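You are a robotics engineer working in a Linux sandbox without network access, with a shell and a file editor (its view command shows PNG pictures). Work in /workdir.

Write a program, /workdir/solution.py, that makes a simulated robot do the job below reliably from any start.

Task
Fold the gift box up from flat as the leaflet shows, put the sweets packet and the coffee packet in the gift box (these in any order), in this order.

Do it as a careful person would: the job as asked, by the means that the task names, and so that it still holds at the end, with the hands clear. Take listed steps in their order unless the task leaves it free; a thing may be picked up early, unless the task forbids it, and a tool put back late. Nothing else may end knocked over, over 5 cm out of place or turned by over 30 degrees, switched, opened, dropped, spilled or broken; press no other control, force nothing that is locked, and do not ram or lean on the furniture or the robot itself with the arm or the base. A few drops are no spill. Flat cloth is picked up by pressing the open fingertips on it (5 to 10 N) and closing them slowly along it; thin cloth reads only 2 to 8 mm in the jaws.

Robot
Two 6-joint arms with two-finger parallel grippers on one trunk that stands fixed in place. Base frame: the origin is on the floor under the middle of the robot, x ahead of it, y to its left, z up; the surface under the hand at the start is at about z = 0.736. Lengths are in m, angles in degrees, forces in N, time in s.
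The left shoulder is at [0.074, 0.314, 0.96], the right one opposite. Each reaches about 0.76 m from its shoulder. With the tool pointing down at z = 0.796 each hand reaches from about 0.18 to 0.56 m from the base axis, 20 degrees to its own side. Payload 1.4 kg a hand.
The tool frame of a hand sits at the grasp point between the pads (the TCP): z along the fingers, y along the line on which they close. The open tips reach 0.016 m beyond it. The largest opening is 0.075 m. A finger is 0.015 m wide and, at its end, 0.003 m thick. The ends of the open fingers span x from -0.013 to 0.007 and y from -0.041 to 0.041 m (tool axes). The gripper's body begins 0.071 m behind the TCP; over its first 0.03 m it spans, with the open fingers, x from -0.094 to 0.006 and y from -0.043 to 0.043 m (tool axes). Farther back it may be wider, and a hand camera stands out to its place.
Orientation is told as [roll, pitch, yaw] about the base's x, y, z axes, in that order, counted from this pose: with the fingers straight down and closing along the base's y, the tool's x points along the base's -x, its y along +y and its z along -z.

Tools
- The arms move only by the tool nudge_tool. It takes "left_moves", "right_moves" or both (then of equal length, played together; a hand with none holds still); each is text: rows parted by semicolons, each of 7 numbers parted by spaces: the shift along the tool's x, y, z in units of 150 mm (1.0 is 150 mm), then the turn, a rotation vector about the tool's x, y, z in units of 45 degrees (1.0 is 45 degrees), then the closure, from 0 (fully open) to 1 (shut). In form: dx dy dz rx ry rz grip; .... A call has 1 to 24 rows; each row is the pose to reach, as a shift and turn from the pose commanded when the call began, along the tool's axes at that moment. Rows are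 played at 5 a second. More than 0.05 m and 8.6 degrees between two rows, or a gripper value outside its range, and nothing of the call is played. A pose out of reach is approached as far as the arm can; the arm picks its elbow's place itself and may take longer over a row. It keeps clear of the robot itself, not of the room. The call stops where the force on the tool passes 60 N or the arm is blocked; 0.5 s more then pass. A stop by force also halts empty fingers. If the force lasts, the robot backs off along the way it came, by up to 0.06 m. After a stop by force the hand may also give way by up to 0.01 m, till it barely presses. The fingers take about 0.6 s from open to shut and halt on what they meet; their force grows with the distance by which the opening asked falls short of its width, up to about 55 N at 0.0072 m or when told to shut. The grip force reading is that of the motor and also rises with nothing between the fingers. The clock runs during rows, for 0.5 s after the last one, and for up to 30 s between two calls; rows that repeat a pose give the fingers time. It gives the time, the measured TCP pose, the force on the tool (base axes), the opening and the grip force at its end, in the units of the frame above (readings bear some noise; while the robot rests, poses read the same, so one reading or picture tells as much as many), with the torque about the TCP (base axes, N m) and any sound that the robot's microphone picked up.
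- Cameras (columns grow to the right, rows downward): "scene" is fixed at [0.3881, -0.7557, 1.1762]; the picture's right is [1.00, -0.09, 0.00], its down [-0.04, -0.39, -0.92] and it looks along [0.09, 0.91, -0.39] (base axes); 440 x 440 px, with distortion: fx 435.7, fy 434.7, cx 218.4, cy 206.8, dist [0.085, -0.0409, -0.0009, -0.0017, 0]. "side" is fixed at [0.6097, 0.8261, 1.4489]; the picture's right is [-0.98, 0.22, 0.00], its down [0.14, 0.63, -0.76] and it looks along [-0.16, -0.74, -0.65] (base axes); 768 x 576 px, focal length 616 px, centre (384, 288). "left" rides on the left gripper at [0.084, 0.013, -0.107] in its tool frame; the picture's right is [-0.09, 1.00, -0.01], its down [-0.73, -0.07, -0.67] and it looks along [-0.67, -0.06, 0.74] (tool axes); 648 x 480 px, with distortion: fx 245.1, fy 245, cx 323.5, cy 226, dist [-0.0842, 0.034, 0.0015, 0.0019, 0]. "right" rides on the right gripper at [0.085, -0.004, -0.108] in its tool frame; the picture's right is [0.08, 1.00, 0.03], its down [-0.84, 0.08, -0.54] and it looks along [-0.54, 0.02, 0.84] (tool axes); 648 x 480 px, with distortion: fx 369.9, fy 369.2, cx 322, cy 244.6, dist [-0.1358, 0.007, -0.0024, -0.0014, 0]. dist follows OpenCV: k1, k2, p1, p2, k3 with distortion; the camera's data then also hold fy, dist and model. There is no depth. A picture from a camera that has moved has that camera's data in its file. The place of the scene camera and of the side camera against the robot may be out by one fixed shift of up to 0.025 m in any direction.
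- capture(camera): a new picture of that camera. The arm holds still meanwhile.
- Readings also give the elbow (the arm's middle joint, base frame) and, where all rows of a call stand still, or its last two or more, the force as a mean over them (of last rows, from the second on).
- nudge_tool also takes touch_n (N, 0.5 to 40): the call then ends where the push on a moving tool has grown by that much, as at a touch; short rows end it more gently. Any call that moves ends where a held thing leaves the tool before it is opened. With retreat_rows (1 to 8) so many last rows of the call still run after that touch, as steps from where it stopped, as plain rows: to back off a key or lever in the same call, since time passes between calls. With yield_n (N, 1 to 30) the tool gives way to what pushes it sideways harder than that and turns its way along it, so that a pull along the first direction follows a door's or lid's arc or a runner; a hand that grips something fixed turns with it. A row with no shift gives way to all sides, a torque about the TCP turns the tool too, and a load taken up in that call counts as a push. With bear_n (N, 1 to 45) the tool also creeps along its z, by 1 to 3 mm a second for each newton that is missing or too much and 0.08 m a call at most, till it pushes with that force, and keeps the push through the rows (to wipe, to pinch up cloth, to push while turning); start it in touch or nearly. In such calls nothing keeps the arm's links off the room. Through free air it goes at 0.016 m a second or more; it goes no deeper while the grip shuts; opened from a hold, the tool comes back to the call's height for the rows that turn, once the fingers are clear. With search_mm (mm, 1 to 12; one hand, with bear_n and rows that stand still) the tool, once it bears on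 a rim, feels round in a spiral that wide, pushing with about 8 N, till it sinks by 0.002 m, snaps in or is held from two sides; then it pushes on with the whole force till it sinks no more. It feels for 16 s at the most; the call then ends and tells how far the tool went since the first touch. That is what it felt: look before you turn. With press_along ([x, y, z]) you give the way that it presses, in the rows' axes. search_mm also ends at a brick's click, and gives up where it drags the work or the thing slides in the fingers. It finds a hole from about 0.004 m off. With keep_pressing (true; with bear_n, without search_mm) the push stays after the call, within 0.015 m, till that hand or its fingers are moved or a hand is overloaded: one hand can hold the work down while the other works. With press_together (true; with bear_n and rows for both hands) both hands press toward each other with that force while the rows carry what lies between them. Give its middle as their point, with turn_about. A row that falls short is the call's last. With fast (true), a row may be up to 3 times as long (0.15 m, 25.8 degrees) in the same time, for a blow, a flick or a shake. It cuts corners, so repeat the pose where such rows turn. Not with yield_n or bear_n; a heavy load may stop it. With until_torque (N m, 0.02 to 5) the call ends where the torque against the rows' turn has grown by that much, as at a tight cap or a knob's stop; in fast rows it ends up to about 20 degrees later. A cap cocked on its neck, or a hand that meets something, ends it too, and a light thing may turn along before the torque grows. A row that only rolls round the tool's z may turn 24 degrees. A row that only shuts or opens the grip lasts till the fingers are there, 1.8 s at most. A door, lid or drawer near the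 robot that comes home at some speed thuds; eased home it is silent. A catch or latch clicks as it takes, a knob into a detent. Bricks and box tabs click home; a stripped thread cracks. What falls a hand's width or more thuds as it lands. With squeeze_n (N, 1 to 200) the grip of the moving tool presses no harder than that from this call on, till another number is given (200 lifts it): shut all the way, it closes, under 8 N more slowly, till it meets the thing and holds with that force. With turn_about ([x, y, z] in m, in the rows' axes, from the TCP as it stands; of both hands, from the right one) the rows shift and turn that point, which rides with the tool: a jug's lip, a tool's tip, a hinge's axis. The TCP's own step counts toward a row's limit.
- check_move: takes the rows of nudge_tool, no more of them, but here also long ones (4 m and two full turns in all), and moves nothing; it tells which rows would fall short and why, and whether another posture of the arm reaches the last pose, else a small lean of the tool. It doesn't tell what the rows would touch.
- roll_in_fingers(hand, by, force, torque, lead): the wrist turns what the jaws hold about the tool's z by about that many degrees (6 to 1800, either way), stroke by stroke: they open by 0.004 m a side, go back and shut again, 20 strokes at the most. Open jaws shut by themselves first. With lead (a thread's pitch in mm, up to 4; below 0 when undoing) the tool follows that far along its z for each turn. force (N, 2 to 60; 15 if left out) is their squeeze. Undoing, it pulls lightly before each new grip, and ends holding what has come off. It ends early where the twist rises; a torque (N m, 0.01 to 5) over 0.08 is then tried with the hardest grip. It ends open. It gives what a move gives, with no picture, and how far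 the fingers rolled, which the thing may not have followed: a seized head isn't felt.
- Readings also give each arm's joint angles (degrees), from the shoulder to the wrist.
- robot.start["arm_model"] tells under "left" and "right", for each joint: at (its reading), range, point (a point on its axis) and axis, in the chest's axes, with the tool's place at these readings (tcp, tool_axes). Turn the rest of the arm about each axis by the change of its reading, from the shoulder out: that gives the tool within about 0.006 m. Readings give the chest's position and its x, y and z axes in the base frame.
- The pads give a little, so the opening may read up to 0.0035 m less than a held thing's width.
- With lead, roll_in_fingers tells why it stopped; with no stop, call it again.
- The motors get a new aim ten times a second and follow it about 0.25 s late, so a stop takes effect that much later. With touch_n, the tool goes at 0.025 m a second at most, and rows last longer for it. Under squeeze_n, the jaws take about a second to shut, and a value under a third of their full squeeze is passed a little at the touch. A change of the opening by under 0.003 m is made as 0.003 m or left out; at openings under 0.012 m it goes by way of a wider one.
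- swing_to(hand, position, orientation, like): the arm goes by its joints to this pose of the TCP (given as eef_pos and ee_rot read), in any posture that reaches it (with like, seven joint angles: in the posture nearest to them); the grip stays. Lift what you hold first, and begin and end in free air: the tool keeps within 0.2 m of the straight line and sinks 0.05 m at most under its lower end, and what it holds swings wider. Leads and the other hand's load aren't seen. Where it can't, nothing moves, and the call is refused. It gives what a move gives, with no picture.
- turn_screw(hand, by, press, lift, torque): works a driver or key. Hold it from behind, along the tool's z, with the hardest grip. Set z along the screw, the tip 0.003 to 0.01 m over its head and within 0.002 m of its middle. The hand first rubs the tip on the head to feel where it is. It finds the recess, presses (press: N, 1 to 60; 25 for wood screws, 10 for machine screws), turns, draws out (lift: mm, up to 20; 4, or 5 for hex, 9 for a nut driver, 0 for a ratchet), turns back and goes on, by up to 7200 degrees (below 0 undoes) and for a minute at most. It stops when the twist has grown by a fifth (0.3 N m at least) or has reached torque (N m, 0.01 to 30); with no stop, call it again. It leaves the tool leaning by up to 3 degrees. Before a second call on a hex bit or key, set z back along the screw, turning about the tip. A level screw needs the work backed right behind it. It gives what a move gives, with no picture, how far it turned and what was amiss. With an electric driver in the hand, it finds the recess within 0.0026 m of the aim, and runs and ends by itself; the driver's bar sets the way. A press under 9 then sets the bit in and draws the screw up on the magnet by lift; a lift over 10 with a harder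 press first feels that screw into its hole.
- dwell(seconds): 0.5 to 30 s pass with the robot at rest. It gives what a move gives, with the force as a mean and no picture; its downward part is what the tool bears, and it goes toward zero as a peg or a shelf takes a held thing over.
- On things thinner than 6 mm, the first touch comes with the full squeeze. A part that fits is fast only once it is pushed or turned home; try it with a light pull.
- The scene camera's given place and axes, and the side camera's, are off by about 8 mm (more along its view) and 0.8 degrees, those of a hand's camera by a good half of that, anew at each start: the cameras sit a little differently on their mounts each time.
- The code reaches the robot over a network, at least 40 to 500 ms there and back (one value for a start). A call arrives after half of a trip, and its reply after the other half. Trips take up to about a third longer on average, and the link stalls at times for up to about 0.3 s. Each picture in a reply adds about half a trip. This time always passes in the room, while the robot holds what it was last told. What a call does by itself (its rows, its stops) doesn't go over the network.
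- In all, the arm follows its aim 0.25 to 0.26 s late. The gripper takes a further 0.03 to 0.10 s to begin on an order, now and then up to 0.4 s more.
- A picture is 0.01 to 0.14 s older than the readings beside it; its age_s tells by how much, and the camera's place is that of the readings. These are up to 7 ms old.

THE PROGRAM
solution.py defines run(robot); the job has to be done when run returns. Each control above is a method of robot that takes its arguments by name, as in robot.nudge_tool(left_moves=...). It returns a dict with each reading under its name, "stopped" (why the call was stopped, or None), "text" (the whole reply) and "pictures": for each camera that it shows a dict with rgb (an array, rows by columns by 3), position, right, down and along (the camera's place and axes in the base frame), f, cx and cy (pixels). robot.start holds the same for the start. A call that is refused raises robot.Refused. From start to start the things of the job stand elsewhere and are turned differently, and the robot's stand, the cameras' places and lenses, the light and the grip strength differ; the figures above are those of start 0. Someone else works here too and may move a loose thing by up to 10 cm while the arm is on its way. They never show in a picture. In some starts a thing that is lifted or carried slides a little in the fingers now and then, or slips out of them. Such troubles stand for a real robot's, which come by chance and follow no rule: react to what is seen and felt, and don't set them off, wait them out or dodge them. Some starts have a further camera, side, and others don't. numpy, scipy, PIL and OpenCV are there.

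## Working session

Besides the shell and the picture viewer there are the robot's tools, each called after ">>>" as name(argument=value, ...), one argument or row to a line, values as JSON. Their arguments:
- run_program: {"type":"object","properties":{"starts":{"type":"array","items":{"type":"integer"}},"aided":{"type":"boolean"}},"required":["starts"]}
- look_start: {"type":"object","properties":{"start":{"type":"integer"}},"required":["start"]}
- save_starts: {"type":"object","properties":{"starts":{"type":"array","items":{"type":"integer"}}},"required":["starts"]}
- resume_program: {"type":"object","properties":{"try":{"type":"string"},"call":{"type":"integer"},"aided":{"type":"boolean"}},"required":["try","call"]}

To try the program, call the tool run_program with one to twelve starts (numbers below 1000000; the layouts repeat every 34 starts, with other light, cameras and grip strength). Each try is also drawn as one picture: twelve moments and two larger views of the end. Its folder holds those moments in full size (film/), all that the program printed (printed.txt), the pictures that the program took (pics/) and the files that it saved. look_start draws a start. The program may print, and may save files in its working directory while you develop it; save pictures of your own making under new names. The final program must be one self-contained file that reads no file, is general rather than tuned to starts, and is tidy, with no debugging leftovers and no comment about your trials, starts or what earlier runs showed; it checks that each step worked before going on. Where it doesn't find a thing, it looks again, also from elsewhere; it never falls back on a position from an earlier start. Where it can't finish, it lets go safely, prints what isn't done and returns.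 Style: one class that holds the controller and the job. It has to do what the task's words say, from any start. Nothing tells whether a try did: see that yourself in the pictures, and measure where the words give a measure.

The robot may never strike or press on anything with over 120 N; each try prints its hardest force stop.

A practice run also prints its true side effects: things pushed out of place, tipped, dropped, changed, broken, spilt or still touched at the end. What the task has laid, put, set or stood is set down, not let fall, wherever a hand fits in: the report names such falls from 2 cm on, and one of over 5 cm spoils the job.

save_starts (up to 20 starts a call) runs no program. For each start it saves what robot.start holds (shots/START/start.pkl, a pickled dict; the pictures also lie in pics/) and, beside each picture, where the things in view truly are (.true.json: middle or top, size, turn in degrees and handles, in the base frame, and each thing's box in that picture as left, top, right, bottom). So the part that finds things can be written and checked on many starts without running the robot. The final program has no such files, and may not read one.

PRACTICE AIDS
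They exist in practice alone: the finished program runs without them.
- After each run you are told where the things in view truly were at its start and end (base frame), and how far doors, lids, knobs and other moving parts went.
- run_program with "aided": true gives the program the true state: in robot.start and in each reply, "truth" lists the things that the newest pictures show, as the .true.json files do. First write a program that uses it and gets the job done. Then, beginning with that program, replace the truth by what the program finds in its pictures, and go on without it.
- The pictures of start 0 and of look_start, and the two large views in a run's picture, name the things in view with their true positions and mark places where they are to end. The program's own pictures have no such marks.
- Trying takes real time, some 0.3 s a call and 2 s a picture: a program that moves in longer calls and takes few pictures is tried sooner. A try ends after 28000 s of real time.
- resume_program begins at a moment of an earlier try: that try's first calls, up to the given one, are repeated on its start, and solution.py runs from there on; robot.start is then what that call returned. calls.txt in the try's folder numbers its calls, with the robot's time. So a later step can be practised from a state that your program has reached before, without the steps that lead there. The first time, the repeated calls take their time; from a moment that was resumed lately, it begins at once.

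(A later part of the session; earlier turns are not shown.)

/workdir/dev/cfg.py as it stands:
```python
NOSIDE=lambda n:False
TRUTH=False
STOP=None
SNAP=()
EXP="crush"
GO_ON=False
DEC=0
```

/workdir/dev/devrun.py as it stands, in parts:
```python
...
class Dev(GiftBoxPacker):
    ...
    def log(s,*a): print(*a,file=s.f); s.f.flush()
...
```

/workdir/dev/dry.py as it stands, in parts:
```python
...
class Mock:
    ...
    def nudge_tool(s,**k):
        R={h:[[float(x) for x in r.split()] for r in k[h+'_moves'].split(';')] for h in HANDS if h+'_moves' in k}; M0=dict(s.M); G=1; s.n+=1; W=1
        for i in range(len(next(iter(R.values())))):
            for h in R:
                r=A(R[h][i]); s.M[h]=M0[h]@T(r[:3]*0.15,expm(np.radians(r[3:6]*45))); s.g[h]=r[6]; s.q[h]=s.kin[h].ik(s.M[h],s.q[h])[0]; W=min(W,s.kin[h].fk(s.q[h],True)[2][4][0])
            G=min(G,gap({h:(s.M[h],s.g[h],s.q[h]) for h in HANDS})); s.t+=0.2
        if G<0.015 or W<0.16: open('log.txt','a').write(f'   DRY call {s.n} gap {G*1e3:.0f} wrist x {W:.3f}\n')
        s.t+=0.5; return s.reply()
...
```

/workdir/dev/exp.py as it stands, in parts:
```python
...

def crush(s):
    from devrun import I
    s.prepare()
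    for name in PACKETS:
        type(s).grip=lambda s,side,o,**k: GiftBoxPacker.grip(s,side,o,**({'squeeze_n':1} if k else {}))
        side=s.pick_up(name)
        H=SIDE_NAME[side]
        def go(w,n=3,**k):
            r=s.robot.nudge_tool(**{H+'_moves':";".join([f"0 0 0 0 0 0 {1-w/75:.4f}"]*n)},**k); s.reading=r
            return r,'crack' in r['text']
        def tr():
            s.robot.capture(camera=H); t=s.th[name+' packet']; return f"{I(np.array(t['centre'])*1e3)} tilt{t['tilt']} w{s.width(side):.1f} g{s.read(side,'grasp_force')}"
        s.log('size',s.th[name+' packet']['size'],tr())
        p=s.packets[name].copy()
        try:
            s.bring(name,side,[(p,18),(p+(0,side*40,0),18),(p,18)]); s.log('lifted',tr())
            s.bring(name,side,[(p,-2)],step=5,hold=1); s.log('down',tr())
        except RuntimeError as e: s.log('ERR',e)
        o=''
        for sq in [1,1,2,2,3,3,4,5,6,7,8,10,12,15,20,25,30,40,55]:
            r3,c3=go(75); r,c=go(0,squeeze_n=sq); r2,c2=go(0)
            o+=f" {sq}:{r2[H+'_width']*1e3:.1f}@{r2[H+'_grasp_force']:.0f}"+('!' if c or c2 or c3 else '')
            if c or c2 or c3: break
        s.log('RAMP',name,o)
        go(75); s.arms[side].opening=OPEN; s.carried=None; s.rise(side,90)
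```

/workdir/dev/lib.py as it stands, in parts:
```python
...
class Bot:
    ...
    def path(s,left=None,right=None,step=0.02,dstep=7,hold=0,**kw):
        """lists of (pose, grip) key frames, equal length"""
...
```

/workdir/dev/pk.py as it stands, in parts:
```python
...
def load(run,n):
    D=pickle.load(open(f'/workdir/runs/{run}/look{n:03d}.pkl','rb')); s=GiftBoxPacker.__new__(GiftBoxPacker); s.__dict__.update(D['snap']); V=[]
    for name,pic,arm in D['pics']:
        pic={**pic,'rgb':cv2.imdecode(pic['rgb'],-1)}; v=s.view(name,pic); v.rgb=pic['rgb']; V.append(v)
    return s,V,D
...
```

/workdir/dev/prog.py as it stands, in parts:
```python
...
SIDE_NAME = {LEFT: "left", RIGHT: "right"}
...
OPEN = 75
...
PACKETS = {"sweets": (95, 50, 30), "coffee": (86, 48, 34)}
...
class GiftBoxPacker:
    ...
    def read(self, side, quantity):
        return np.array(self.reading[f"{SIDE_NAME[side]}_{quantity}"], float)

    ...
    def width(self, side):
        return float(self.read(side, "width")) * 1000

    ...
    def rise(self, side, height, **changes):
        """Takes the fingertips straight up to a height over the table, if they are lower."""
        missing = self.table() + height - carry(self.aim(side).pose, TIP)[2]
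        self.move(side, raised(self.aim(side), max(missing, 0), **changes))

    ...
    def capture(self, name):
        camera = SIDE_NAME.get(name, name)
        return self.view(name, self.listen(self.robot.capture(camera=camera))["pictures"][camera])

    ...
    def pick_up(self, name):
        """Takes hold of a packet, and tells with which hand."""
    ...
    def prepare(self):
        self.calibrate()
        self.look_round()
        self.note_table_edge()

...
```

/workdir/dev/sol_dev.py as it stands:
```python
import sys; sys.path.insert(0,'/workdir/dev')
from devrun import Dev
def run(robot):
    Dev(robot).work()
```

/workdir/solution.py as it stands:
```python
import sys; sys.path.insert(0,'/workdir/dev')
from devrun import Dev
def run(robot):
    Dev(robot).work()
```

```bash
cd /workdir && cat > tmp/grip_test.py <<'EOF'
def run(robot):
    def show(tag,r):
        print(tag,r['time'],r[H+'_width'],r[H+'_grasp_force'],'CRACK'*('crack' in r['text']),end=' | ')
        if 'crack' in r['text']: raise KeyError
    def go(w,n=3,**k):
        r=robot.nudge_tool(**{H+'_moves':";".join([f"0 0 0 0 0 0 {1-w/75:.4f}"]*n)},**k); show(w,r)
    print([t.get('size') for t in robot.capture(camera=H).get('truth',[]) if 'packet' in t['name']])
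    try:
        for sq in SQ:
            print('\nsq',sq,end=': '); go(0,1,squeeze_n=sq); show('dwell',robot.dwell(seconds=1)); go(0); go(0,squeeze_n=sq); go(75)
    except KeyError: pass
EOF
(echo "H='left';SQ=[1,1,1,2,2,3,3,4,5,6,7,8,10,12]"; cat tmp/grip_test.py) > solution.py
```

```text
(no output)
```

>>> resume_program(
  try="098_start99",
  call=50,
  aided=true,
)

```text
start 99: the program ran to its end; ended at 76 s after 2 calls; force stops 0; side effects: gift sweets broken; gift sweets is still touched; picture: runs/099_start99/film.png
truly, at the start (base frame, m): gift box middle [0.435, -0.21, 0.751], turned -27.0 degrees; sweets packet middle [0.596, 0.13, 0.765], turned 97.0 degrees; gift box inside top [0.437, -0.206, 0.753], turned -27.0 degrees; coffee packet middle [0.409, -0.509, 0.768], turned -1.0 degrees; gift box left front ear middle [0.272, -0.233, 0.751], turned to 0.0 degrees (shut 90.0, open 0.0); gift box front wall middle [0.392, -0.295, 0.751], turned to 0.0 degrees (shut 90.0, open 0.0); gift box right front ear middle [0.513, -0.354, 0.751], turned to 0.0 degrees (shut 90.0, open 0.0); gift box left outer wall middle [0.312, -0.148, 0.751], turned to 0.0 degrees (shut 90.0, open 0.0)
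truly, at the end (base frame, m): gift box middle [0.435, -0.21, 0.751], turned -27.0 degrees; sweets packet middle [0.463, 0.171, 0.765], turned 97.0 degrees; gift box inside top [0.437, -0.206, 0.753], turned -27.0 degrees; coffee packet middle [0.409, -0.509, 0.768], turned -1.0 degrees; gift box front wall middle [0.392, -0.295, 0.751], turned to 0.0 degrees (shut 90.0, open 0.0); gift box right front ear middle [0.513, -0.354, 0.751], turned to 0.0 degrees (shut 90.0, open 0.0); gift box left front ear middle [0.272, -0.233, 0.751], turned to 0.0 degrees (shut 90.0, open 0.0); gift box right outer wall middle [0.558, -0.271, 0.751], turned to 0.0 degrees (shut 90.0, open 0.0); gift box right wall top middle [0.587, -0.286, 0.751], turned to 0.0 degrees (shut 90.0, open 0.0); gift box left back ear middle [0.357, -0.065, 0.751], turned to 0.0 degrees (shut 90.0, open 0.0); gift box left outer wall middle [0.312, -0.148, 0.751], turned to 0.0 degrees (shut 90.0, open 0.0); gift box right inner wall middle [0.615, -0.3, 0.751], turned to 0.0 degrees (shut 90.0, open 0.0); gift box back wall middle [0.478, -0.124, 0.751], turned to 0.0 degrees (shut 90.0, open 0.0); gift box left wall top middle [0.283, -0.133, 0.751], turned to 0.0 degrees (shut 90.0, open 0.0); gift box right back ear middle [0.598, -0.186, 0.751], turned to 0.0 degrees (shut 90.0, open 0.0); gift box left inner wall middle [0.255, -0.119, 0.751], turned to 0.0 degrees (shut 90.0, open 0.0)
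truly, parts that move: gift box left front ear turns from 90 (shut) to 0 (open) degrees: 0 at the start, 0 to 0 on the way, 0 at the end; gift box front wall turns from 90 (shut) to 0 (open) degrees: 0 at the start, 0 to 0 on the way, 0 at the end; gift box right front ear turns from 90 (shut) to 0 (open) degrees: 0 at the start, 0 to 0 on the way, 0 at the end; gift box left outer wall turns from 90 (shut) to 0 (open) degrees: 0 at the start, 0 to 0 on the way, 0 at the end; gift box left back ear turns from 90 (shut) to 0 (open) degrees: 0 at the start, 0 to 0 on the way, 0 at the end; gift box left wall top turns from 90 (shut) to 0 (open) degrees: 0 at the start, 0 to 0 on the way, 0 at the end; gift box back wall turns from 90 (shut) to 0 (open) degrees: 0 at the start, 0 to 0 on the way, 0 at the end; gift box right outer wall turns from 90 (shut) to 0 (open) degrees: 0 at the start, 0 to 0 on the way, 0 at the end
[[0.094, 0.05, 0.031], [0.089, 0.05, 0.037]]

sq 1: 0 76.1 0.0432 12.1 CRACK |
```

```bash
cd /workdir && cat > tmp/gt_head.py <<'EOF'
def run(robot):
    T=[robot.start['time']]
    def show(tag,r,quiet=False):
        dt=r['time']-T[0]; T[0]=r['time']
        if not quiet or 'crack' in r['text']: print(f"{tag}>{r[H+'_width']*1e3:.1f}@{r[H+'_grasp_force']}"+(f"({dt:.1f})" if DT else '')+'CRACK'*('crack' in r['text']),end=' ')
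        if 'crack' in r['text'] and STOP: raise KeyError
        return r
    def go(w,n=1,quiet=False,**k):
        ws=w if isinstance(w,list) else [w]*n
        return show(f"{ws[-1]:.1f}".replace('.0','')+''.join(f's{v}' for v in k.values()),robot.nudge_tool(**{H+'_moves':";".join(f"0 0 0 0 0 0 {1-w/75:.4f}" for w in ws)},**k),quiet)
    try: test(robot,go,show)
    except KeyError: pass
EOF
(echo "H='right';DT=1;STOP=0"; cat tmp/gt_head.py; cat <<'EOF'
def test(robot,go,show):
    for w in [74,73,72,71,70,69,68,67,66,65,63,61,59,57,60,63,66,62.5,59,55.5,75,50,75,50.5,75,51,75]: go(w)
    print()
    for sq in [1,3,1,1]:
        go(0,3,squeeze_n=sq); go(75,quiet=True)
    print()
    for w in [47,46.5,46,45.5,45,44.5,44,43.5,43,42.5,42,41.5,41]:
        go(w+12,squeeze_n=200,quiet=True); go(w)
EOF
) > solution.py
```

```text
(no output)
```

>>> resume_program(
  try="091_start97",
  call=394,
)

```text
start 97: the program ran to its end; ended at 802 s after 61 calls; force stops 0; side effects: gift sweets broken; gift coffee broken; picture: runs/100_start97/film.png
truly, at the start (base frame, m): gift box middle [0.439, -0.029, 0.739], turned -73.0 degrees; sweets packet middle [0.351, 0.266, 0.753], turned 11.0 degrees; gift box inside top [0.443, -0.028, 0.74], turned -73.0 degrees; coffee packet middle [0.348, -0.41, 0.755], turned -43.0 degrees; gift box right front ear middle [0.389, -0.186, 0.739], turned to 0.0 degrees (shut 90.0, open 0.0); gift box right outer wall middle [0.48, -0.16, 0.739], turned to 0.0 degrees (shut 90.0, open 0.0); gift box front wall middle [0.348, -0.058, 0.739], turned to 0.0 degrees (shut 90.0, open 0.0); gift box right wall top middle [0.49, -0.191, 0.739], turned to 0.0 degrees (shut 90.0, open 0.0); gift box right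 inner wall middle [0.499, -0.222, 0.739], turned to 0.0 degrees (shut 90.0, open 0.0); gift box left front ear middle [0.309, 0.071, 0.739], turned to 0.0 degrees (shut 90.0, open 0.0); gift box left wall top middle [0.388, 0.133, 0.739], turned to 0.0 degrees (shut 90.0, open 0.0); gift box left outer wall middle [0.398, 0.102, 0.739], turned to 0.0 degrees (shut 90.0, open 0.0); gift box left inner wall middle [0.379, 0.163, 0.739], turned to 0.0 degrees (shut 90.0, open 0.0); gift box right back ear middle [0.569, -0.129, 0.739], turned to 0.0 degrees (shut 90.0, open 0.0); gift box back wall middle [0.53, -0.001, 0.739], turned to 0.0 degrees (shut 90.0, open 0.0); gift box left back ear middle [0.489, 0.128, 0.739], turned to 0.0 degrees (shut 90.0, open 0.0)
truly, at the end (base frame, m): gift box middle [0.405, 0.005, 0.739], turned -89.0 degrees; sweets packet middle [0.398, 0.051, 0.756], turned 1.0 degrees; gift box inside top [0.409, 0.005, 0.74], turned -89.0 degrees; coffee packet middle [0.35, -0.408, 0.755], turned -44.0 degrees; gift box left wall top middle [0.404, 0.111, 0.797], turned to 94.7 degrees (shut 90.0, open 0.0); gift box left outer wall middle [0.404, 0.114, 0.768], turned to 89.5 degrees (shut 90.0, open 0.0); gift box right wall top middle [0.406, -0.1, 0.797], turned to 85.1 degrees (shut 90.0, open 0.0); gift box right inner wall middle [0.406, -0.096, 0.769], turned to 94.2 degrees (shut 90.0, open 0.0); leaflet middle [0.679, -0.265, 0.87], turned -109.0 degrees; gift box front wall middle [0.338, 0.005, 0.768], turned to 89.4 degrees (shut 90.0, open 0.0); gift box back wall middle [0.472, 0.006, 0.768], turned to 89.4 degrees (shut 90.0, open 0.0)
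truly, parts that move: gift box right front ear turns from 90 (shut) to 0 (open) degrees: 0 at the start, 0 to 0 on the way, 0 at the end; gift box right outer wall turns from 90 (shut) to 0 (open) degrees: 0 at the start, 0 to 0 on the way, 0 at the end; gift box front wall turns from 90 (shut) to 0 (open) degrees: 0 at the start, 0 to 89.4 on the way, 89.4 at the end; gift box right wall top turns from 90 (shut) to 0 (open) degrees: 0 at the start, 0 to 85.1 on the way, 85.1 at the end; gift box right inner wall turns from 90 (shut) to 0 (open) degrees: 0 at the start, 0 to 94.2 on the way, 94.2 at the end; gift box left front ear turns from 90 (shut) to 0 (open) degrees: 0 at the start, 0 to 0 on the way, 0 at the end; gift box left wall top turns from 90 (shut) to 0 (open) degrees: 0 at the start, 0 to 94.7 on the way, 94.7 at the end; gift box left outer wall turns from 90 (shut) to 0 (open) degrees: 0 at the start, 0 to 89.5 on the way, 89.5 at the end
74>74.5@0.0(1.0) 73>74.5@0.0(1.1) 72>74.5@0.0(1.0) 71>70.6@0.0(1.6) 70>70.6@0.0(1.1) 69>70.6@0.0(1.0) 68>67.6@0.1(1.6) 67>67.6@0.1(1.0) 66>67.6@0.0(1.1) 65>64.7@0.0(1.5) 63>64.7@0.1(1.1) 61>60.7@0.0(1.5) 59>60.7@0.0(1.1) 57>56.7@0.0(1.6) 60>59.6@0.1(1.6) 63>62.6@0.1(1.6) 66>65.5@0.1(1.5) 62.5>62.6@0.1(1.6) 59>58.6@0.1(1.1) 55.5>55.6@0.2(1.1) 75>74.5@0.1(1.2) 50>49.6@0.1(1.3) 75>74.5@0.0(1.2) 50.5>50.6@0.0(1.2) 75>74.5@0.0(1.3) 51>50.6@0.0(1.3) 75>74.5@0.1(1.2) 
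0s1>44.5@4.9(3.5) 0s3>44.9@1.9(3.5) 0s1>45.4@1.4(3.5) 0s1>45.4@0.9(3.5) 
47>47.0@0.1(1.3) 46.5>47.0@0.0(1.2) 46>46.0@0.1(1.2) 45.5>46.0@0.1(1.3) 45>45.4@2.0(1.0) 44.5>44.9@3.4(1.2) 44>44.5@4.4(1.2) 43.5>43.5@0.0(1.7)CRACK 43>42.4@0.1(1.2) 42.5>42.4@0.1(1.2) 42>42.4@0.1(1.2) 41.5>41.6@0.1(1.2) 41>41.6@0.2(1.2)
```

```bash
cd /workdir && cat > tmp/gw.py <<'EOF'
import glob,pickle,re,sys
sys.path.insert(0,'dev'); import prog
rows={}
for d in sorted(glob.glob('runs/0[4-9]*_start*')):
    try: f=open(d+'/states.pkl','rb')
    except: continue
    n=int(d.rsplit('start')[1])
    while True:
        try: S=pickle.load(f)
        except Exception: break
        r=S['reading']
        for h in('left','right'):
            w,g=r[h+'_width']*1e3,r[h+'_grasp_force']
            if 30<w<60 and g>3:
                for p in('sweets','coffee'):
                    t=S['th'].get(p+' packet')
                    if t and sum((a-b)**2 for a,b in zip(t['centre'][:2],r[h+'_eef_pos']))<0.03**2:
                        rows.setdefault(n,set()).add(f"{p[0]}{t['size'][1]*1e3-w:.1f}@{g:.0f}")
for n in sorted(rows): print(n,*sorted(rows[n])[:9])
EOF
python3 tmp/gw.py
```

```text
Traceback (most recent call last):
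  File "/workdir/tmp/gw.py", line 11, in <module>
    r=S['reading']
      ~^^^^^^^^^^^
TypeError: list indices must be integers or slices, not str
```

```bash
cd /workdir && sed -i "s/        r=S\['reading'\]/        if not isinstance(S,dict): break\n        r=S['reading']/" tmp/gw.py; python3 tmp/gw.py
```

```text
0 c0.4@12 c0.4@13 c0.4@14 s0.4@13
1 c0.1@15
5 s-0.3@15 s0.0@14 s0.0@15
10 c1.0@8 c1.0@9 s1.0@9
11 c0.3@9 s-0.6@13 s-0.8@13 s0.0@9
12 c1.4@12 s0.1@10 s0.1@9
13 c-0.3@13 c0.8@12 c0.8@13 s0.4@14
14 c1.3@10 c1.3@9 c1.6@11 s0.2@10 s0.5@10 s0.5@8 s0.5@9
15 c0.1@14 c0.1@15 s-0.1@10
16 c1.1@11 s0.8@10 s0.8@9
18 c0.0@13 c0.3@13 s0.5@13 s0.7@12
19 c1.9@10 c1.9@11 s1.7@11 s2.0@10 s2.0@11 s2.0@12
20 c0.3@14 c0.3@15 s-0.2@12 s-0.3@7 s-0.3@8
22 s0.2@14 s0.6@14 s0.6@15
24 c0.6@11 c0.6@12 s0.3@12 s0.5@11 s0.5@12
27 c1.0@13 c1.0@14 s0.2@10 s0.2@9 s0.4@10 s0.4@11
31 c0.3@10 s0.7@8 s0.7@9
32 c1.4@12 c1.4@13 s0.9@11 s1.1@10
33 c0.5@10 c0.5@11 s0.4@11 s0.4@12
35 c0.0@14 c0.3@15 s0.4@9 s0.8@12 s0.8@13 s0.8@9
36 s0.4@11 s0.6@11
41 c0.5@10 c0.5@11 s0.8@7 s1.0@10 s1.0@11 s1.0@12
43 c0.6@13 c0.8@13 c0.8@14 s0.6@8 s0.6@9 s0.8@16
53 c1.4@11 c1.4@12 c1.6@10 c1.6@11 s0.8@7 s0.8@8 s0.8@9
55 c1.0@13 c1.3@13 c1.3@14 s0.1@10 s0.1@12 s0.4@14 s0.4@15
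57 c0.8@13 s1.0@10 s1.0@8 s1.0@9
59 c0.0@13 c0.0@14 s0.1@9 s0.4@10
60 c1.0@10 c1.0@11 s0.4@12 s0.4@13 s0.7@12 s0.7@13
62 c1.2@10 c1.2@11 c1.2@9 s1.1@10 s1.1@11
63 c0.9@12 s1.0@10 s1.0@9 s1.4@10
64 c1.4@10 s1.0@12 s1.0@14 s1.3@13
90 s0.3@4
99 s14.0@4
```

```bash
cd /workdir && python3 - <<'EOF'
t=open('dev/exp.py').read()
t=t[:t.index('def crush')]+'''def crush(s):
    s.prepare()
    type(s).grip=lambda s,side,o,**k: None
    for name in PACKETS:
        side=s.pick_up(name); H=SIDE_NAME[side]; W=s.th[name+' packet']['size'][1]*1e3; o=[]
        def go(w,n=1,quiet=False,**k):
            t=s.reading['time']
            r=s.reading=s.robot.nudge_tool(**{H+'_moves':";".join([f"0 0 0 0 0 0 {1-w/75:.4f}"]*n)},**k); c='crack' in r['text']
            if c or not quiet: o.append((f"s{k['squeeze_n']}" if k else f"{W-w:.1f}")+f">{W-s.width(side):.1f}@{r[H+'_grasp_force']:.0f}"+(f"({r['time']-t:.1f})CRACK" if c else ''))
            if c: raise KeyError
        try:
            if name==cfg.POS:
                for w in W-np.arange(-1,10,0.75): go(w+12,quiet=True); go(w)
            else:
                for sq in [1,1,2,3,4,5,7,8,10,12,15,20,30,55]: go(75,quiet=True); go(0,3,squeeze_n=sq)
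        except KeyError: pass
        s.log('RAMP',name,W,*o)
        try: go(75,quiet=True,squeeze_n=200)
        except KeyError: pass
        s.arms[side].opening=OPEN; s.carried=None; s.rise(side,90)
'''
open('dev/exp.py','w').write(t)
EOF
echo "POS='sweets'" >> dev/cfg.py; python3 -m pyflakes dev/exp.py | grep -v "may be undefined\|import \*"; cp dev/sol_dev.py solution.py
```

```text
python3.13: No module named pyflakes
```

>>> run_program(
  starts=[90,63],
  aided=true,
)

```text
start 90: the program ran to its end; ended at 85 s after 63 calls; force stops 0; side effects: gift sweets broken; gift coffee broken; picture: runs/101_start90/film.png
truly, at the start (base frame, m): gift box middle [0.367, -0.139, 0.747], turned -86.0 degrees; sweets packet middle [0.348, 0.305, 0.76], turned -14.0 degrees; gift box inside top [0.371, -0.139, 0.748], turned -86.0 degrees; coffee packet middle [0.245, -0.373, 0.762], turned -18.0 degrees; gift box left front ear middle [0.263, -0.011, 0.747], turned to 0.0 degrees (shut 90.0, open 0.0); gift box left inner wall middle [0.353, 0.062, 0.747], turned to 0.0 degrees (shut 90.0, open 0.0); gift box left wall top middle [0.355, 0.031, 0.747], turned to 0.0 degrees (shut 90.0, open 0.0); gift box left outer wall middle [0.357, -0.002, 0.747], turned to 0.0 degrees (shut 90.0, open 0.0); gift box right front ear middle [0.282, -0.28, 0.747], turned to 0.0 degrees (shut 90.0, open 0.0); gift box left back ear middle [0.452, 0.002, 0.747], turned to 0.0 degrees (shut 90.0, open 0.0); gift box front wall middle [0.271, -0.145, 0.747], turned to 0.0 degrees (shut 90.0, open 0.0); gift box right outer wall middle [0.376, -0.276, 0.747], turned to 0.0 degrees (shut 90.0, open 0.0); gift box right wall top middle [0.378, -0.308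, 0.747], turned to 0.0 degrees (shut 90.0, open 0.0); gift box right inner wall middle [0.38, -0.34, 0.747], turned to 0.0 degrees (shut 90.0, open 0.0); gift box right back ear middle [0.47, -0.267, 0.747], turned to 0.0 degrees (shut 90.0, open 0.0); gift box back wall middle [0.462, -0.132, 0.747], turned to 0.0 degrees (shut 90.0, open 0.0)
truly, at the end (base frame, m): gift box middle [0.367, -0.139, 0.747], turned -86.0 degrees; sweets packet middle [0.348, 0.307, 0.76], turned -16.0 degrees; gift box inside top [0.371, -0.139, 0.748], turned -86.0 degrees; coffee packet middle [0.247, -0.367, 0.762], turned -19.0 degrees; gift box right front ear middle [0.282, -0.28, 0.747], turned to 0.0 degrees (shut 90.0, open 0.0); gift box right inner wall middle [0.38, -0.34, 0.747], turned to 0.0 degrees (shut 90.0, open 0.0); gift box right wall top middle [0.378, -0.308, 0.747], turned to 0.0 degrees (shut 90.0, open 0.0); gift box right outer wall middle [0.376, -0.276, 0.747], turned to 0.0 degrees (shut 90.0, open 0.0); gift box front wall middle [0.271, -0.145, 0.747], turned to 0.0 degrees (shut 90.0, open 0.0); gift box right back ear middle [0.47, -0.267, 0.747], turned to 0.0 degrees (shut 90.0, open 0.0); gift box back wall middle [0.462, -0.132, 0.747], turned to 0.0 degrees (shut 90.0, open 0.0); gift box left inner wall middle [0.353, 0.062, 0.747], turned to 0.0 degrees (shut 90.0, open 0.0); gift box left wall top middle [0.355, 0.031, 0.747], turned to 0.0 degrees (shut 90.0, open 0.0); gift box left front ear middle [0.263, -0.011, 0.747], turned to 0.0 degrees (shut 90.0, open 0.0); gift box left outer wall middle [0.357, -0.002, 0.747], turned to 0.0 degrees (shut 90.0, open 0.0); gift box left back ear middle [0.452, 0.002, 0.747], turned to 0.0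 degrees (shut 90.0, open 0.0)
truly, parts that move: gift box left front ear turns from 90 (shut) to 0 (open) degrees: 0 at the start, 0 to 0 on the way, 0 at the end; gift box left inner wall turns from 90 (shut) to 0 (open) degrees: 0 at the start, 0 to 0 on the way, 0 at the end; gift box left wall top turns from 90 (shut) to 0 (open) degrees: 0 at the start, 0 to 0 on the way, 0 at the end; gift box left outer wall turns from 90 (shut) to 0 (open) degrees: 0 at the start, 0 to 0 on the way, 0 at the end; gift box right front ear turns from 90 (shut) to 0 (open) degrees: 0 at the start, 0 to 0 on the way, 0 at the end; gift box left back ear turns from 90 (shut) to 0 (open) degrees: 0 at the start, 0 to 0 on the way, 0 at the end; gift box front wall turns from 90 (shut) to 0 (open) degrees: 0 at the start, 0 to 0 on the way, 0 at the end; gift box right outer wall turns from 90 (shut) to 0 (open) degrees: 0 at the start, 0 to 0 on the way, 0 at the end

start 63: the program ran to its end; ended at 119 s after 83 calls; force stops 0; side effects: gift sweets broken; gift coffee broken; picture: runs/101_start63/film.png
truly, at the start (base frame, m): gift box middle [0.439, -0.029, 0.739], turned -73.0 degrees; sweets packet middle [0.351, 0.266, 0.753], turned 11.0 degrees; gift box inside top [0.443, -0.028, 0.74], turned -73.0 degrees; coffee packet middle [0.348, -0.41, 0.755], turned -43.0 degrees; gift box left front ear middle [0.309, 0.071, 0.739], turned to 0.0 degrees (shut 90.0, open 0.0); gift box right front ear middle [0.389, -0.186, 0.739], turned to 0.0 degrees (shut 90.0, open 0.0); gift box left outer wall middle [0.398, 0.102, 0.739], turned to 0.0 degrees (shut 90.0, open 0.0); gift box left wall top middle [0.388, 0.133, 0.739], turned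 to 0.0 degrees (shut 90.0, open 0.0); gift box left inner wall middle [0.379, 0.163, 0.739], turned to 0.0 degrees (shut 90.0, open 0.0); gift box front wall middle [0.348, -0.058, 0.739], turned to 0.0 degrees (shut 90.0, open 0.0); gift box right outer wall middle [0.48, -0.16, 0.739], turned to 0.0 degrees (shut 90.0, open 0.0); gift box right wall top middle [0.49, -0.191, 0.739], turned to 0.0 degrees (shut 90.0, open 0.0); gift box right inner wall middle [0.499, -0.222, 0.739], turned to 0.0 degrees (shut 90.0, open 0.0); gift box left back ear middle [0.489, 0.128, 0.739], turned to 0.0 degrees (shut 90.0, open 0.0); gift box back wall middle [0.53, -0.001, 0.739], turned to 0.0 degrees (shut 90.0, open 0.0); gift box right back ear middle [0.569, -0.129, 0.739], turned to 0.0 degrees (shut 90.0, open 0.0)
truly, at the end (base frame, m): gift box middle [0.439, -0.029, 0.739], turned -73.0 degrees; sweets packet middle [0.351, 0.264, 0.753], turned 10.0 degrees; gift box inside top [0.443, -0.028, 0.74], turned -73.0 degrees; coffee packet middle [0.353, -0.405, 0.755], turned -44.0 degrees; gift box right front ear middle [0.389, -0.186, 0.739], turned to 0.0 degrees (shut 90.0, open 0.0); gift box right inner wall middle [0.499, -0.222, 0.739], turned to 0.0 degrees (shut 90.0, open 0.0); gift box left inner wall middle [0.379, 0.163, 0.739], turned to 0.0 degrees (shut 90.0, open 0.0); gift box right wall top middle [0.49, -0.191, 0.739], turned to 0.0 degrees (shut 90.0, open 0.0); gift box left wall top middle [0.388, 0.133, 0.739], turned to 0.0 degrees (shut 90.0, open 0.0); gift box right outer wall middle [0.48, -0.16, 0.739], turned to 0.0 degrees (shut 90.0, open 0.0); gift box left back ear middle [0.489, 0.128, 0.739], turned to 0.0 degrees (shut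 90.0, open 0.0); gift box left outer wall middle [0.398, 0.102, 0.739], turned to 0.0 degrees (shut 90.0, open 0.0); leaflet middle [0.679, -0.265, 0.87], turned -109.0 degrees; gift box left front ear middle [0.309, 0.071, 0.739], turned to 0.0 degrees (shut 90.0, open 0.0); gift box front wall middle [0.348, -0.058, 0.739], turned to 0.0 degrees (shut 90.0, open 0.0); gift box right back ear middle [0.569, -0.129, 0.739], turned to 0.0 degrees (shut 90.0, open 0.0)
truly, parts that move: gift box left front ear turns from 90 (shut) to 0 (open) degrees: 0 at the start, 0 to 0 on the way, 0 at the end; gift box right front ear turns from 90 (shut) to 0 (open) degrees: 0 at the start, 0 to 0 on the way, 0 at the end; gift box left outer wall turns from 90 (shut) to 0 (open) degrees: 0 at the start, 0 to 0 on the way, 0 at the end; gift box left wall top turns from 90 (shut) to 0 (open) degrees: 0 at the start, 0 to 0 on the way, 0 at the end; gift box left inner wall turns from 90 (shut) to 0 (open) degrees: 0 at the start, 0 to 0 on the way, 0 at the end; gift box front wall turns from 90 (shut) to 0 (open) degrees: 0 at the start, 0 to 0 on the way, 0 at the end; gift box right outer wall turns from 90 (shut) to 0 (open) degrees: 0 at the start, 0 to 0 on the way, 0 at the end; gift box right wall top turns from 90 (shut) to 0 (open) degrees: 0 at the start, 0 to 0 on the way, 0 at the end
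```

```bash
cd /workdir && for d in runs/101_*; do echo $d; grep -v "^look\|^find\|^under\|^edge\|^cams\|lowered\|^time\|gripped" $d/log.txt | cut -c1-330 | head -12; done
```

```text
runs/101_start63
   !! heard: crack
   !! stopped in row 1 (left hand): the held thing left the tool; the commanded pose is now the measured one
RAMP sweets 51.0 -1.0>-1.2@0 -0.2>-0.1@0 0.5>0.7@2 1.2>0.7@4 2.0>1.8@0(2.0)CRACK
   !! heard: crack
RAMP coffee 46.0 s1>0.1@5 s1>0.1@5 s2>0.5@5 s3>0.1@4 s4>0.5@4 s5>0.9@8 s7>0.9@6 s8>1.2@11 s10>1.2@12 s12>1.2@11 s15>1.2@11 s20>1.6@15 s30>4.9@24(2.6)CRACK
runs/101_start90
   !! heard: crack
   !! stopped in row 1 (left hand): the held thing left the tool; the commanded pose is now the measured one
RAMP sweets 46.0 -1.0>-1.0@0 -0.2>-0.2@2 0.5>0.0@4 1.2>0.8@0(1.7)CRACK
   !! heard: crack
RAMP coffee 49.0 s1>0.5@3 s1>0.5@2 s2>0.5@2 s3>7.2@15(3.7)CRACK
```

```bash
cd /workdir && (echo "H='right';DT=1;STOP=1"; cat tmp/gt_head.py; cat <<'EOF'
def test(robot,go,show):
    for sq in [1,2,12]:
        for i in range(8):
            show(f'n',robot.nudge_tool(right_moves=f"0 0 {0.004*(-1)**(i+1)} 0 0 0 1",squeeze_n=sq))
            if i<3:
                for j in range(2): show('c',robot.capture(camera='scene'))
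        print(); go(75); print()
EOF
) > solution.py
```

```text
(no output)
```

>>> resume_program(
  try="091_start97",
  call=394,
)

```text
start 97: the program ran to its end; ended at 718 s after 2 calls; force stops 0; side effects: gift sweets broken; gift coffee is still touched; picture: runs/102_start97/film.png
truly, at the start (base frame, m): gift box middle [0.439, -0.029, 0.739], turned -73.0 degrees; sweets packet middle [0.351, 0.266, 0.753], turned 11.0 degrees; gift box inside top [0.443, -0.028, 0.74], turned -73.0 degrees; coffee packet middle [0.348, -0.41, 0.755], turned -43.0 degrees; gift box right front ear middle [0.389, -0.186, 0.739], turned to 0.0 degrees (shut 90.0, open 0.0); gift box right outer wall middle [0.48, -0.16, 0.739], turned to 0.0 degrees (shut 90.0, open 0.0); gift box front wall middle [0.348, -0.058, 0.739], turned to 0.0 degrees (shut 90.0, open 0.0); gift box right wall top middle [0.49, -0.191, 0.739], turned to 0.0 degrees (shut 90.0, open 0.0); gift box right inner wall middle [0.499, -0.222, 0.739], turned to 0.0 degrees (shut 90.0, open 0.0); gift box left front ear middle [0.309, 0.071, 0.739], turned to 0.0 degrees (shut 90.0, open 0.0); gift box left wall top middle [0.388, 0.133, 0.739], turned to 0.0 degrees (shut 90.0, open 0.0); gift box left outer wall middle [0.398, 0.102, 0.739], turned to 0.0 degrees (shut 90.0, open 0.0); gift box left inner wall middle [0.379, 0.163, 0.739], turned to 0.0 degrees (shut 90.0, open 0.0); gift box right back ear middle [0.569, -0.129, 0.739], turned to 0.0 degrees (shut 90.0, open 0.0); gift box back wall middle [0.53, -0.001, 0.739], turned to 0.0 degrees (shut 90.0, open 0.0); gift box left back ear middle [0.489, 0.128, 0.739], turned to 0.0 degrees (shut 90.0, open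 0.0)
truly, at the end (base frame, m): gift box middle [0.405, 0.005, 0.739], turned -89.0 degrees; sweets packet middle [0.398, 0.051, 0.756], turned 1.0 degrees; gift box inside top [0.409, 0.005, 0.74], turned -89.0 degrees; coffee packet middle [0.35, -0.407, 0.755], turned -44.0 degrees; gift box left wall top middle [0.404, 0.111, 0.797], turned to 94.7 degrees (shut 90.0, open 0.0); gift box left outer wall middle [0.404, 0.114, 0.768], turned to 89.5 degrees (shut 90.0, open 0.0); gift box right wall top middle [0.406, -0.1, 0.797], turned to 85.1 degrees (shut 90.0, open 0.0); gift box right inner wall middle [0.406, -0.096, 0.769], turned to 94.2 degrees (shut 90.0, open 0.0); leaflet middle [0.679, -0.265, 0.87], turned -109.0 degrees; gift box front wall middle [0.338, 0.005, 0.768], turned to 89.4 degrees (shut 90.0, open 0.0); gift box back wall middle [0.472, 0.006, 0.768], turned to 89.4 degrees (shut 90.0, open 0.0)
truly, parts that move: gift box right front ear turns from 90 (shut) to 0 (open) degrees: 0 at the start, 0 to 0 on the way, 0 at the end; gift box right outer wall turns from 90 (shut) to 0 (open) degrees: 0 at the start, 0 to 0 on the way, 0 at the end; gift box front wall turns from 90 (shut) to 0 (open) degrees: 0 at the start, 0 to 89.4 on the way, 89.4 at the end; gift box right wall top turns from 90 (shut) to 0 (open) degrees: 0 at the start, 0 to 85.1 on the way, 85.1 at the end; gift box right inner wall turns from 90 (shut) to 0 (open) degrees: 0 at the start, 0 to 94.2 on the way, 94.2 at the end; gift box left front ear turns from 90 (shut) to 0 (open) degrees: 0 at the start, 0 to 0 on the way, 0 at the end; gift box left wall top turns from 90 (shut) to 0 (open) degrees: 0 at the start, 0 to 94.7 on the way, 94.7 at the end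; gift box left outer wall turns from 90 (shut) to 0 (open) degrees: 0 at the start, 0 to 89.5 on the way, 89.5 at the end
n>44.5@4.5(3.2)
```

```bash
cd /workdir && (echo "H='right';DT=1;STOP=0"; cat tmp/gt_head.py; cat <<'EOF'
def test(robot,go,show):
    global H
    def series(sq,n,O):
        print('\n',H,sq,end=': ')
        for i in range(n): show('',robot.nudge_tool(**{H+'_moves':"0 0 0 0 0 0 1",O+'_moves':f"{0.02*(-1)**(i+1)} 0 0 0 0 0 0"},squeeze_n=sq))
        go(75)
    for sq in [1,1,2]: series(sq,7,'left')
    H='left'
    for sq in [1,3,7,12,30]: series(sq,6,'right')
    H='right'
    for sq in [1,3,1,6,1,12,1]: series(sq,7,'left')
EOF
) > solution.py
```

```text
(no output)
```

>>> resume_program(
  try="091_start97",
  call=394,
)

```text
start 97: the program ran to its end; ended at 850 s after 115 calls; force stops 0; side effects: gift sweets broken; gift coffee broken; picture: runs/103_start97/film.png
truly, at the start (base frame, m): gift box middle [0.439, -0.029, 0.739], turned -73.0 degrees; sweets packet middle [0.351, 0.266, 0.753], turned 11.0 degrees; gift box inside top [0.443, -0.028, 0.74], turned -73.0 degrees; coffee packet middle [0.348, -0.41, 0.755], turned -43.0 degrees; gift box right front ear middle [0.389, -0.186, 0.739], turned to 0.0 degrees (shut 90.0, open 0.0); gift box right outer wall middle [0.48, -0.16, 0.739], turned to 0.0 degrees (shut 90.0, open 0.0); gift box front wall middle [0.348, -0.058, 0.739], turned to 0.0 degrees (shut 90.0, open 0.0); gift box right wall top middle [0.49, -0.191, 0.739], turned to 0.0 degrees (shut 90.0, open 0.0); gift box right inner wall middle [0.499, -0.222, 0.739], turned to 0.0 degrees (shut 90.0, open 0.0); gift box left front ear middle [0.309, 0.071, 0.739], turned to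 0.0 degrees (shut 90.0, open 0.0); gift box left wall top middle [0.388, 0.133, 0.739], turned to 0.0 degrees (shut 90.0, open 0.0); gift box left outer wall middle [0.398, 0.102, 0.739], turned to 0.0 degrees (shut 90.0, open 0.0); gift box left inner wall middle [0.379, 0.163, 0.739], turned to 0.0 degrees (shut 90.0, open 0.0); gift box right back ear middle [0.569, -0.129, 0.739], turned to 0.0 degrees (shut 90.0, open 0.0); gift box back wall middle [0.53, -0.001, 0.739], turned to 0.0 degrees (shut 90.0, open 0.0); gift box left back ear middle [0.489, 0.128, 0.739], turned to 0.0 degrees (shut 90.0, open 0.0)
truly, at the end (base frame, m): gift box middle [0.405, 0.005, 0.739], turned -89.0 degrees; sweets packet middle [0.398, 0.051, 0.756], turned 1.0 degrees; gift box inside top [0.409, 0.005, 0.74], turned -89.0 degrees; coffee packet middle [0.351, -0.408, 0.755], turned -44.0 degrees; gift box left wall top middle [0.404, 0.111, 0.797], turned to 94.7 degrees (shut 90.0, open 0.0); gift box left outer wall middle [0.404, 0.114, 0.768], turned to 89.5 degrees (shut 90.0, open 0.0); gift box right wall top middle [0.406, -0.1, 0.797], turned to 85.1 degrees (shut 90.0, open 0.0); gift box right inner wall middle [0.406, -0.096, 0.769], turned to 94.2 degrees (shut 90.0, open 0.0); leaflet middle [0.679, -0.265, 0.87], turned -109.0 degrees; gift box front wall middle [0.338, 0.005, 0.768], turned to 89.4 degrees (shut 90.0, open 0.0); gift box back wall middle [0.472, 0.006, 0.768], turned to 89.4 degrees (shut 90.0, open 0.0)
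truly, parts that move: gift box right front ear turns from 90 (shut) to 0 (open) degrees: 0 at the start, 0 to 0 on the way, 0 at the end; gift box right outer wall turns from 90 (shut) to 0 (open) degrees: 0 at the start, 0 to 0 on the way, 0 at the end; gift box front wall turns from 90 (shut) to 0 (open) degrees: 0 at the start, 0 to 89.4 on the way, 89.4 at the end; gift box right wall top turns from 90 (shut) to 0 (open) degrees: 0 at the start, 0 to 85.1 on the way, 85.1 at the end; gift box right inner wall turns from 90 (shut) to 0 (open) degrees: 0 at the start, 0 to 94.2 on the way, 94.2 at the end; gift box left front ear turns from 90 (shut) to 0 (open) degrees: 0 at the start, 0 to 0 on the way, 0 at the end; gift box left wall top turns from 90 (shut) to 0 (open) degrees: 0 at the start, 0 to 94.7 on the way, 94.7 at the end; gift box left outer wall turns from 90 (shut) to 0 (open) degrees: 0 at the start, 0 to 89.5 on the way, 89.5 at the end

 right 1: >61.5@0.0(1.5) >46.0@11.4(1.1) >44.5@5.1(1.1) >44.5@4.8(1.1) >44.5@5.0(1.1) >44.5@4.7(1.0) >44.5@4.8(1.1) 75>74.5@0.0(1.7) 
 right 1: >58.6@0.0(1.6) >44.5@5.0(1.0) >44.5@5.2(1.0) >44.5@4.8(1.1) >44.5@4.6(1.1) >44.5@4.9(1.1) >44.5@4.9(1.0) 75>75.0@0.0(1.3) 
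 right 2: >60.1@0.1(1.6) >45.4@1.7(1.1) >45.4@1.2(1.0) >45.4@1.1(1.1) >45.4@0.7(1.0) >45.4@1.4(1.1) >45.4@1.4(1.1) 75>75.0@0.1(1.2) 
 left 1: >56.9@0.0(1.6) >42.0@0.0(1.0) >23.9@0.0(1.3) >0.0@0.0(1.1) >0.0@0.0(1.0) >0.0@0.0(1.1) 75>74.5@0.0(1.4) 
 left 3: >58.6@0.0(1.5) >40.5@0.1(1.2) >25.4@0.0(1.0) >10.5@0.1(1.1) >0.0@20.6(1.0) >0.0@20.8(1.1) 75>74.5@0.0(1.4) 
 left 7: >64.5@0.1(1.1) >49.6@0.0(1.1) >32.1@0.0(1.0) >16.6@0.0(1.1) >0.0@22.0(1.1) >0.0@21.5(1.0) 75>75.0@0.2(1.5) 
 left 12: >65.1@0.1(1.0) >47.9@0.0(1.1) >33.0@0.0(1.1) >17.0@0.1(1.0) >0.0@0.1(1.0) >0.0@0.0(1.1) 75>74.8@0.1(1.5) 
 left 30: >45.6@0.1(1.5) >19.7@0.1(1.1) >0.0@39.6(1.0) >0.0@39.6(1.1) >0.0@39.9(1.0) >0.0@39.2(1.1) 75>74.8@0.1(1.6) 
 right 1: >56.9@0.2(1.7) >45.1@1.2(1.1) >45.1@1.2(1.1) >45.1@0.9(1.0) >45.1@1.6(1.1) >45.1@1.1(1.1) >45.1@0.6(1.2) 75>75.0@0.1(1.2) 
 right 3: >60.1@0.1(1.6) >45.1@1.0(1.0) >43.3@5.8(1.2) >43.3@5.7(1.0) >43.3@5.9(1.0) >43.3@5.6(1.1) >43.3@5.4(1.1) 75>75.0@0.2(1.2) 
 right 1: >60.1@0.1(1.6) >44.5@5.8(1.0) >37.6@12.7(1.6)CRACK >31.3@13.0(1.5) >27.3@2.6(1.6) >27.3@3.2(1.0) >27.3@3.7(1.1) 75>75.0@0.1(1.4) 
 right 6: >64.9@0.0(1.1) >50.0@0.0(1.0) >34.9@0.1(1.1) >27.3@6.4(1.0) >27.3@6.9(1.1) >27.3@7.0(1.1) >27.3@6.9(1.0) 75>75.0@0.2(2.3) 
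 right 1: >59.8@0.1(1.6) >42.0@0.1(1.1) >27.7@4.9(1.0) >27.5@3.9(1.1) >27.5@3.5(1.0) >27.5@3.9(1.0) >27.5@4.0(1.1) 75>75.0@0.1(1.5) 
 right 12: >65.9@0.1(1.0) >51.0@0.0(1.0) >35.9@0.1(1.1) >26.9@11.2(1.0) >26.9@11.5(1.1) >26.9@11.2(1.0) >26.9@11.6(1.1) 75>74.5@0.1(1.3) 
 right 1: >59.6@0.1(1.5) >44.5@0.0(1.1) >27.7@7.0(1.1) >27.3@4.2(1.0) >27.3@4.7(1.1) >27.3@4.5(1.0) >27.3@4.5(1.1) 75>75.0@0.0(1.4)
```

```bash
cd /workdir && (echo "H='right';DT=1;STOP=1"; cat tmp/gt_head.py; cat <<'EOF'
def test(robot,go,show):
    for back,sq,last in [(3.2,4,43),(4.5,4,43),(6.2,4,43),(3.2,1,43),(3.2,4,40)]:
        print('\n',back,sq,end=': ')
        go(55,quiet=True,squeeze_n=sq)
        w=46.5
        while w>=last:
            go(w+back+4,quiet=True); go(w+back,quiet=True); go(w); w-=0.5
EOF
) > solution.py
```

```text
(no output)
```

>>> resume_program(
  try="091_start97",
  call=394,
)

```text
start 97: the program ran to its end; ended at 741 s after 19 calls; force stops 0; side effects: gift sweets broken; gift coffee broken; picture: runs/104_start97/film.png
truly, at the start (base frame, m): gift box middle [0.439, -0.029, 0.739], turned -73.0 degrees; sweets packet middle [0.351, 0.266, 0.753], turned 11.0 degrees; gift box inside top [0.443, -0.028, 0.74], turned -73.0 degrees; coffee packet middle [0.348, -0.41, 0.755], turned -43.0 degrees; gift box right front ear middle [0.389, -0.186, 0.739], turned to 0.0 degrees (shut 90.0, open 0.0); gift box right outer wall middle [0.48, -0.16, 0.739], turned to 0.0 degrees (shut 90.0, open 0.0); gift box front wall middle [0.348, -0.058, 0.739], turned to 0.0 degrees (shut 90.0, open 0.0); gift box right wall top middle [0.49, -0.191, 0.739], turned to 0.0 degrees (shut 90.0, open 0.0); gift box right inner wall middle [0.499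, -0.222, 0.739], turned to 0.0 degrees (shut 90.0, open 0.0); gift box left front ear middle [0.309, 0.071, 0.739], turned to 0.0 degrees (shut 90.0, open 0.0); gift box left wall top middle [0.388, 0.133, 0.739], turned to 0.0 degrees (shut 90.0, open 0.0); gift box left outer wall middle [0.398, 0.102, 0.739], turned to 0.0 degrees (shut 90.0, open 0.0); gift box left inner wall middle [0.379, 0.163, 0.739], turned to 0.0 degrees (shut 90.0, open 0.0); gift box right back ear middle [0.569, -0.129, 0.739], turned to 0.0 degrees (shut 90.0, open 0.0); gift box back wall middle [0.53, -0.001, 0.739], turned to 0.0 degrees (shut 90.0, open 0.0); gift box left back ear middle [0.489, 0.128, 0.739], turned to 0.0 degrees (shut 90.0, open 0.0)
truly, at the end (base frame, m): gift box middle [0.405, 0.005, 0.739], turned -89.0 degrees; sweets packet middle [0.398, 0.051, 0.756], turned 1.0 degrees; gift box inside top [0.409, 0.005, 0.74], turned -89.0 degrees; coffee packet middle [0.351, -0.407, 0.755], turned -44.0 degrees; gift box left wall top middle [0.404, 0.111, 0.797], turned to 94.7 degrees (shut 90.0, open 0.0); gift box left outer wall middle [0.404, 0.114, 0.768], turned to 89.5 degrees (shut 90.0, open 0.0); gift box right wall top middle [0.406, -0.1, 0.797], turned to 85.1 degrees (shut 90.0, open 0.0); gift box right inner wall middle [0.406, -0.096, 0.769], turned to 94.2 degrees (shut 90.0, open 0.0); leaflet middle [0.679, -0.265, 0.87], turned -109.0 degrees; gift box front wall middle [0.338, 0.005, 0.768], turned to 89.4 degrees (shut 90.0, open 0.0); gift box back wall middle [0.472, 0.006, 0.768], turned to 89.4 degrees (shut 90.0, open 0.0)
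truly, parts that move: gift box right front ear turns from 90 (shut) to 0 (open) degrees: 0 at the start, 0 to 0 on the way, 0 at the end; gift box right outer wall turns from 90 (shut) to 0 (open) degrees: 0 at the start, 0 to 0 on the way, 0 at the end; gift box front wall turns from 90 (shut) to 0 (open) degrees: 0 at the start, 0 to 89.4 on the way, 89.4 at the end; gift box right wall top turns from 90 (shut) to 0 (open) degrees: 0 at the start, 0 to 85.1 on the way, 85.1 at the end; gift box right inner wall turns from 90 (shut) to 0 (open) degrees: 0 at the start, 0 to 94.2 on the way, 94.2 at the end; gift box left front ear turns from 90 (shut) to 0 (open) degrees: 0 at the start, 0 to 0 on the way, 0 at the end; gift box left wall top turns from 90 (shut) to 0 (open) degrees: 0 at the start, 0 to 94.7 on the way, 94.7 at the end; gift box left outer wall turns from 90 (shut) to 0 (open) degrees: 0 at the start, 0 to 89.5 on the way, 89.5 at the end

 3.2 4: 46.5>45.4@4.0(1.1) 46>45.1@4.7(1.1) 45.5>44.9@4.4(1.1) 45>45.6@3.1(1.1) 44.5>45.1@4.2(1.6) 44>43.7@0.1(1.9)CRACK
```

```bash
cd /workdir && (echo "H='right';DT=0;STOP=0"; cat tmp/gt_head.py; cat <<'EOF'
def test(robot,go,show):
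    for sq in [1,2,3]:
        go(0,3,quiet=True,squeeze_n=sq); go(0,3,squeeze_n=sq); go(75,3,quiet=True)
    print()
    w=47
    go(60,quiet=True,squeeze_n=200)
    while w>24:
        go(w+12,quiet=True); r=go(w); w-=0.5
        if r['stopped']: print('STOP',end=' ')
EOF
) > solution.py
```

```text
(no output)
```

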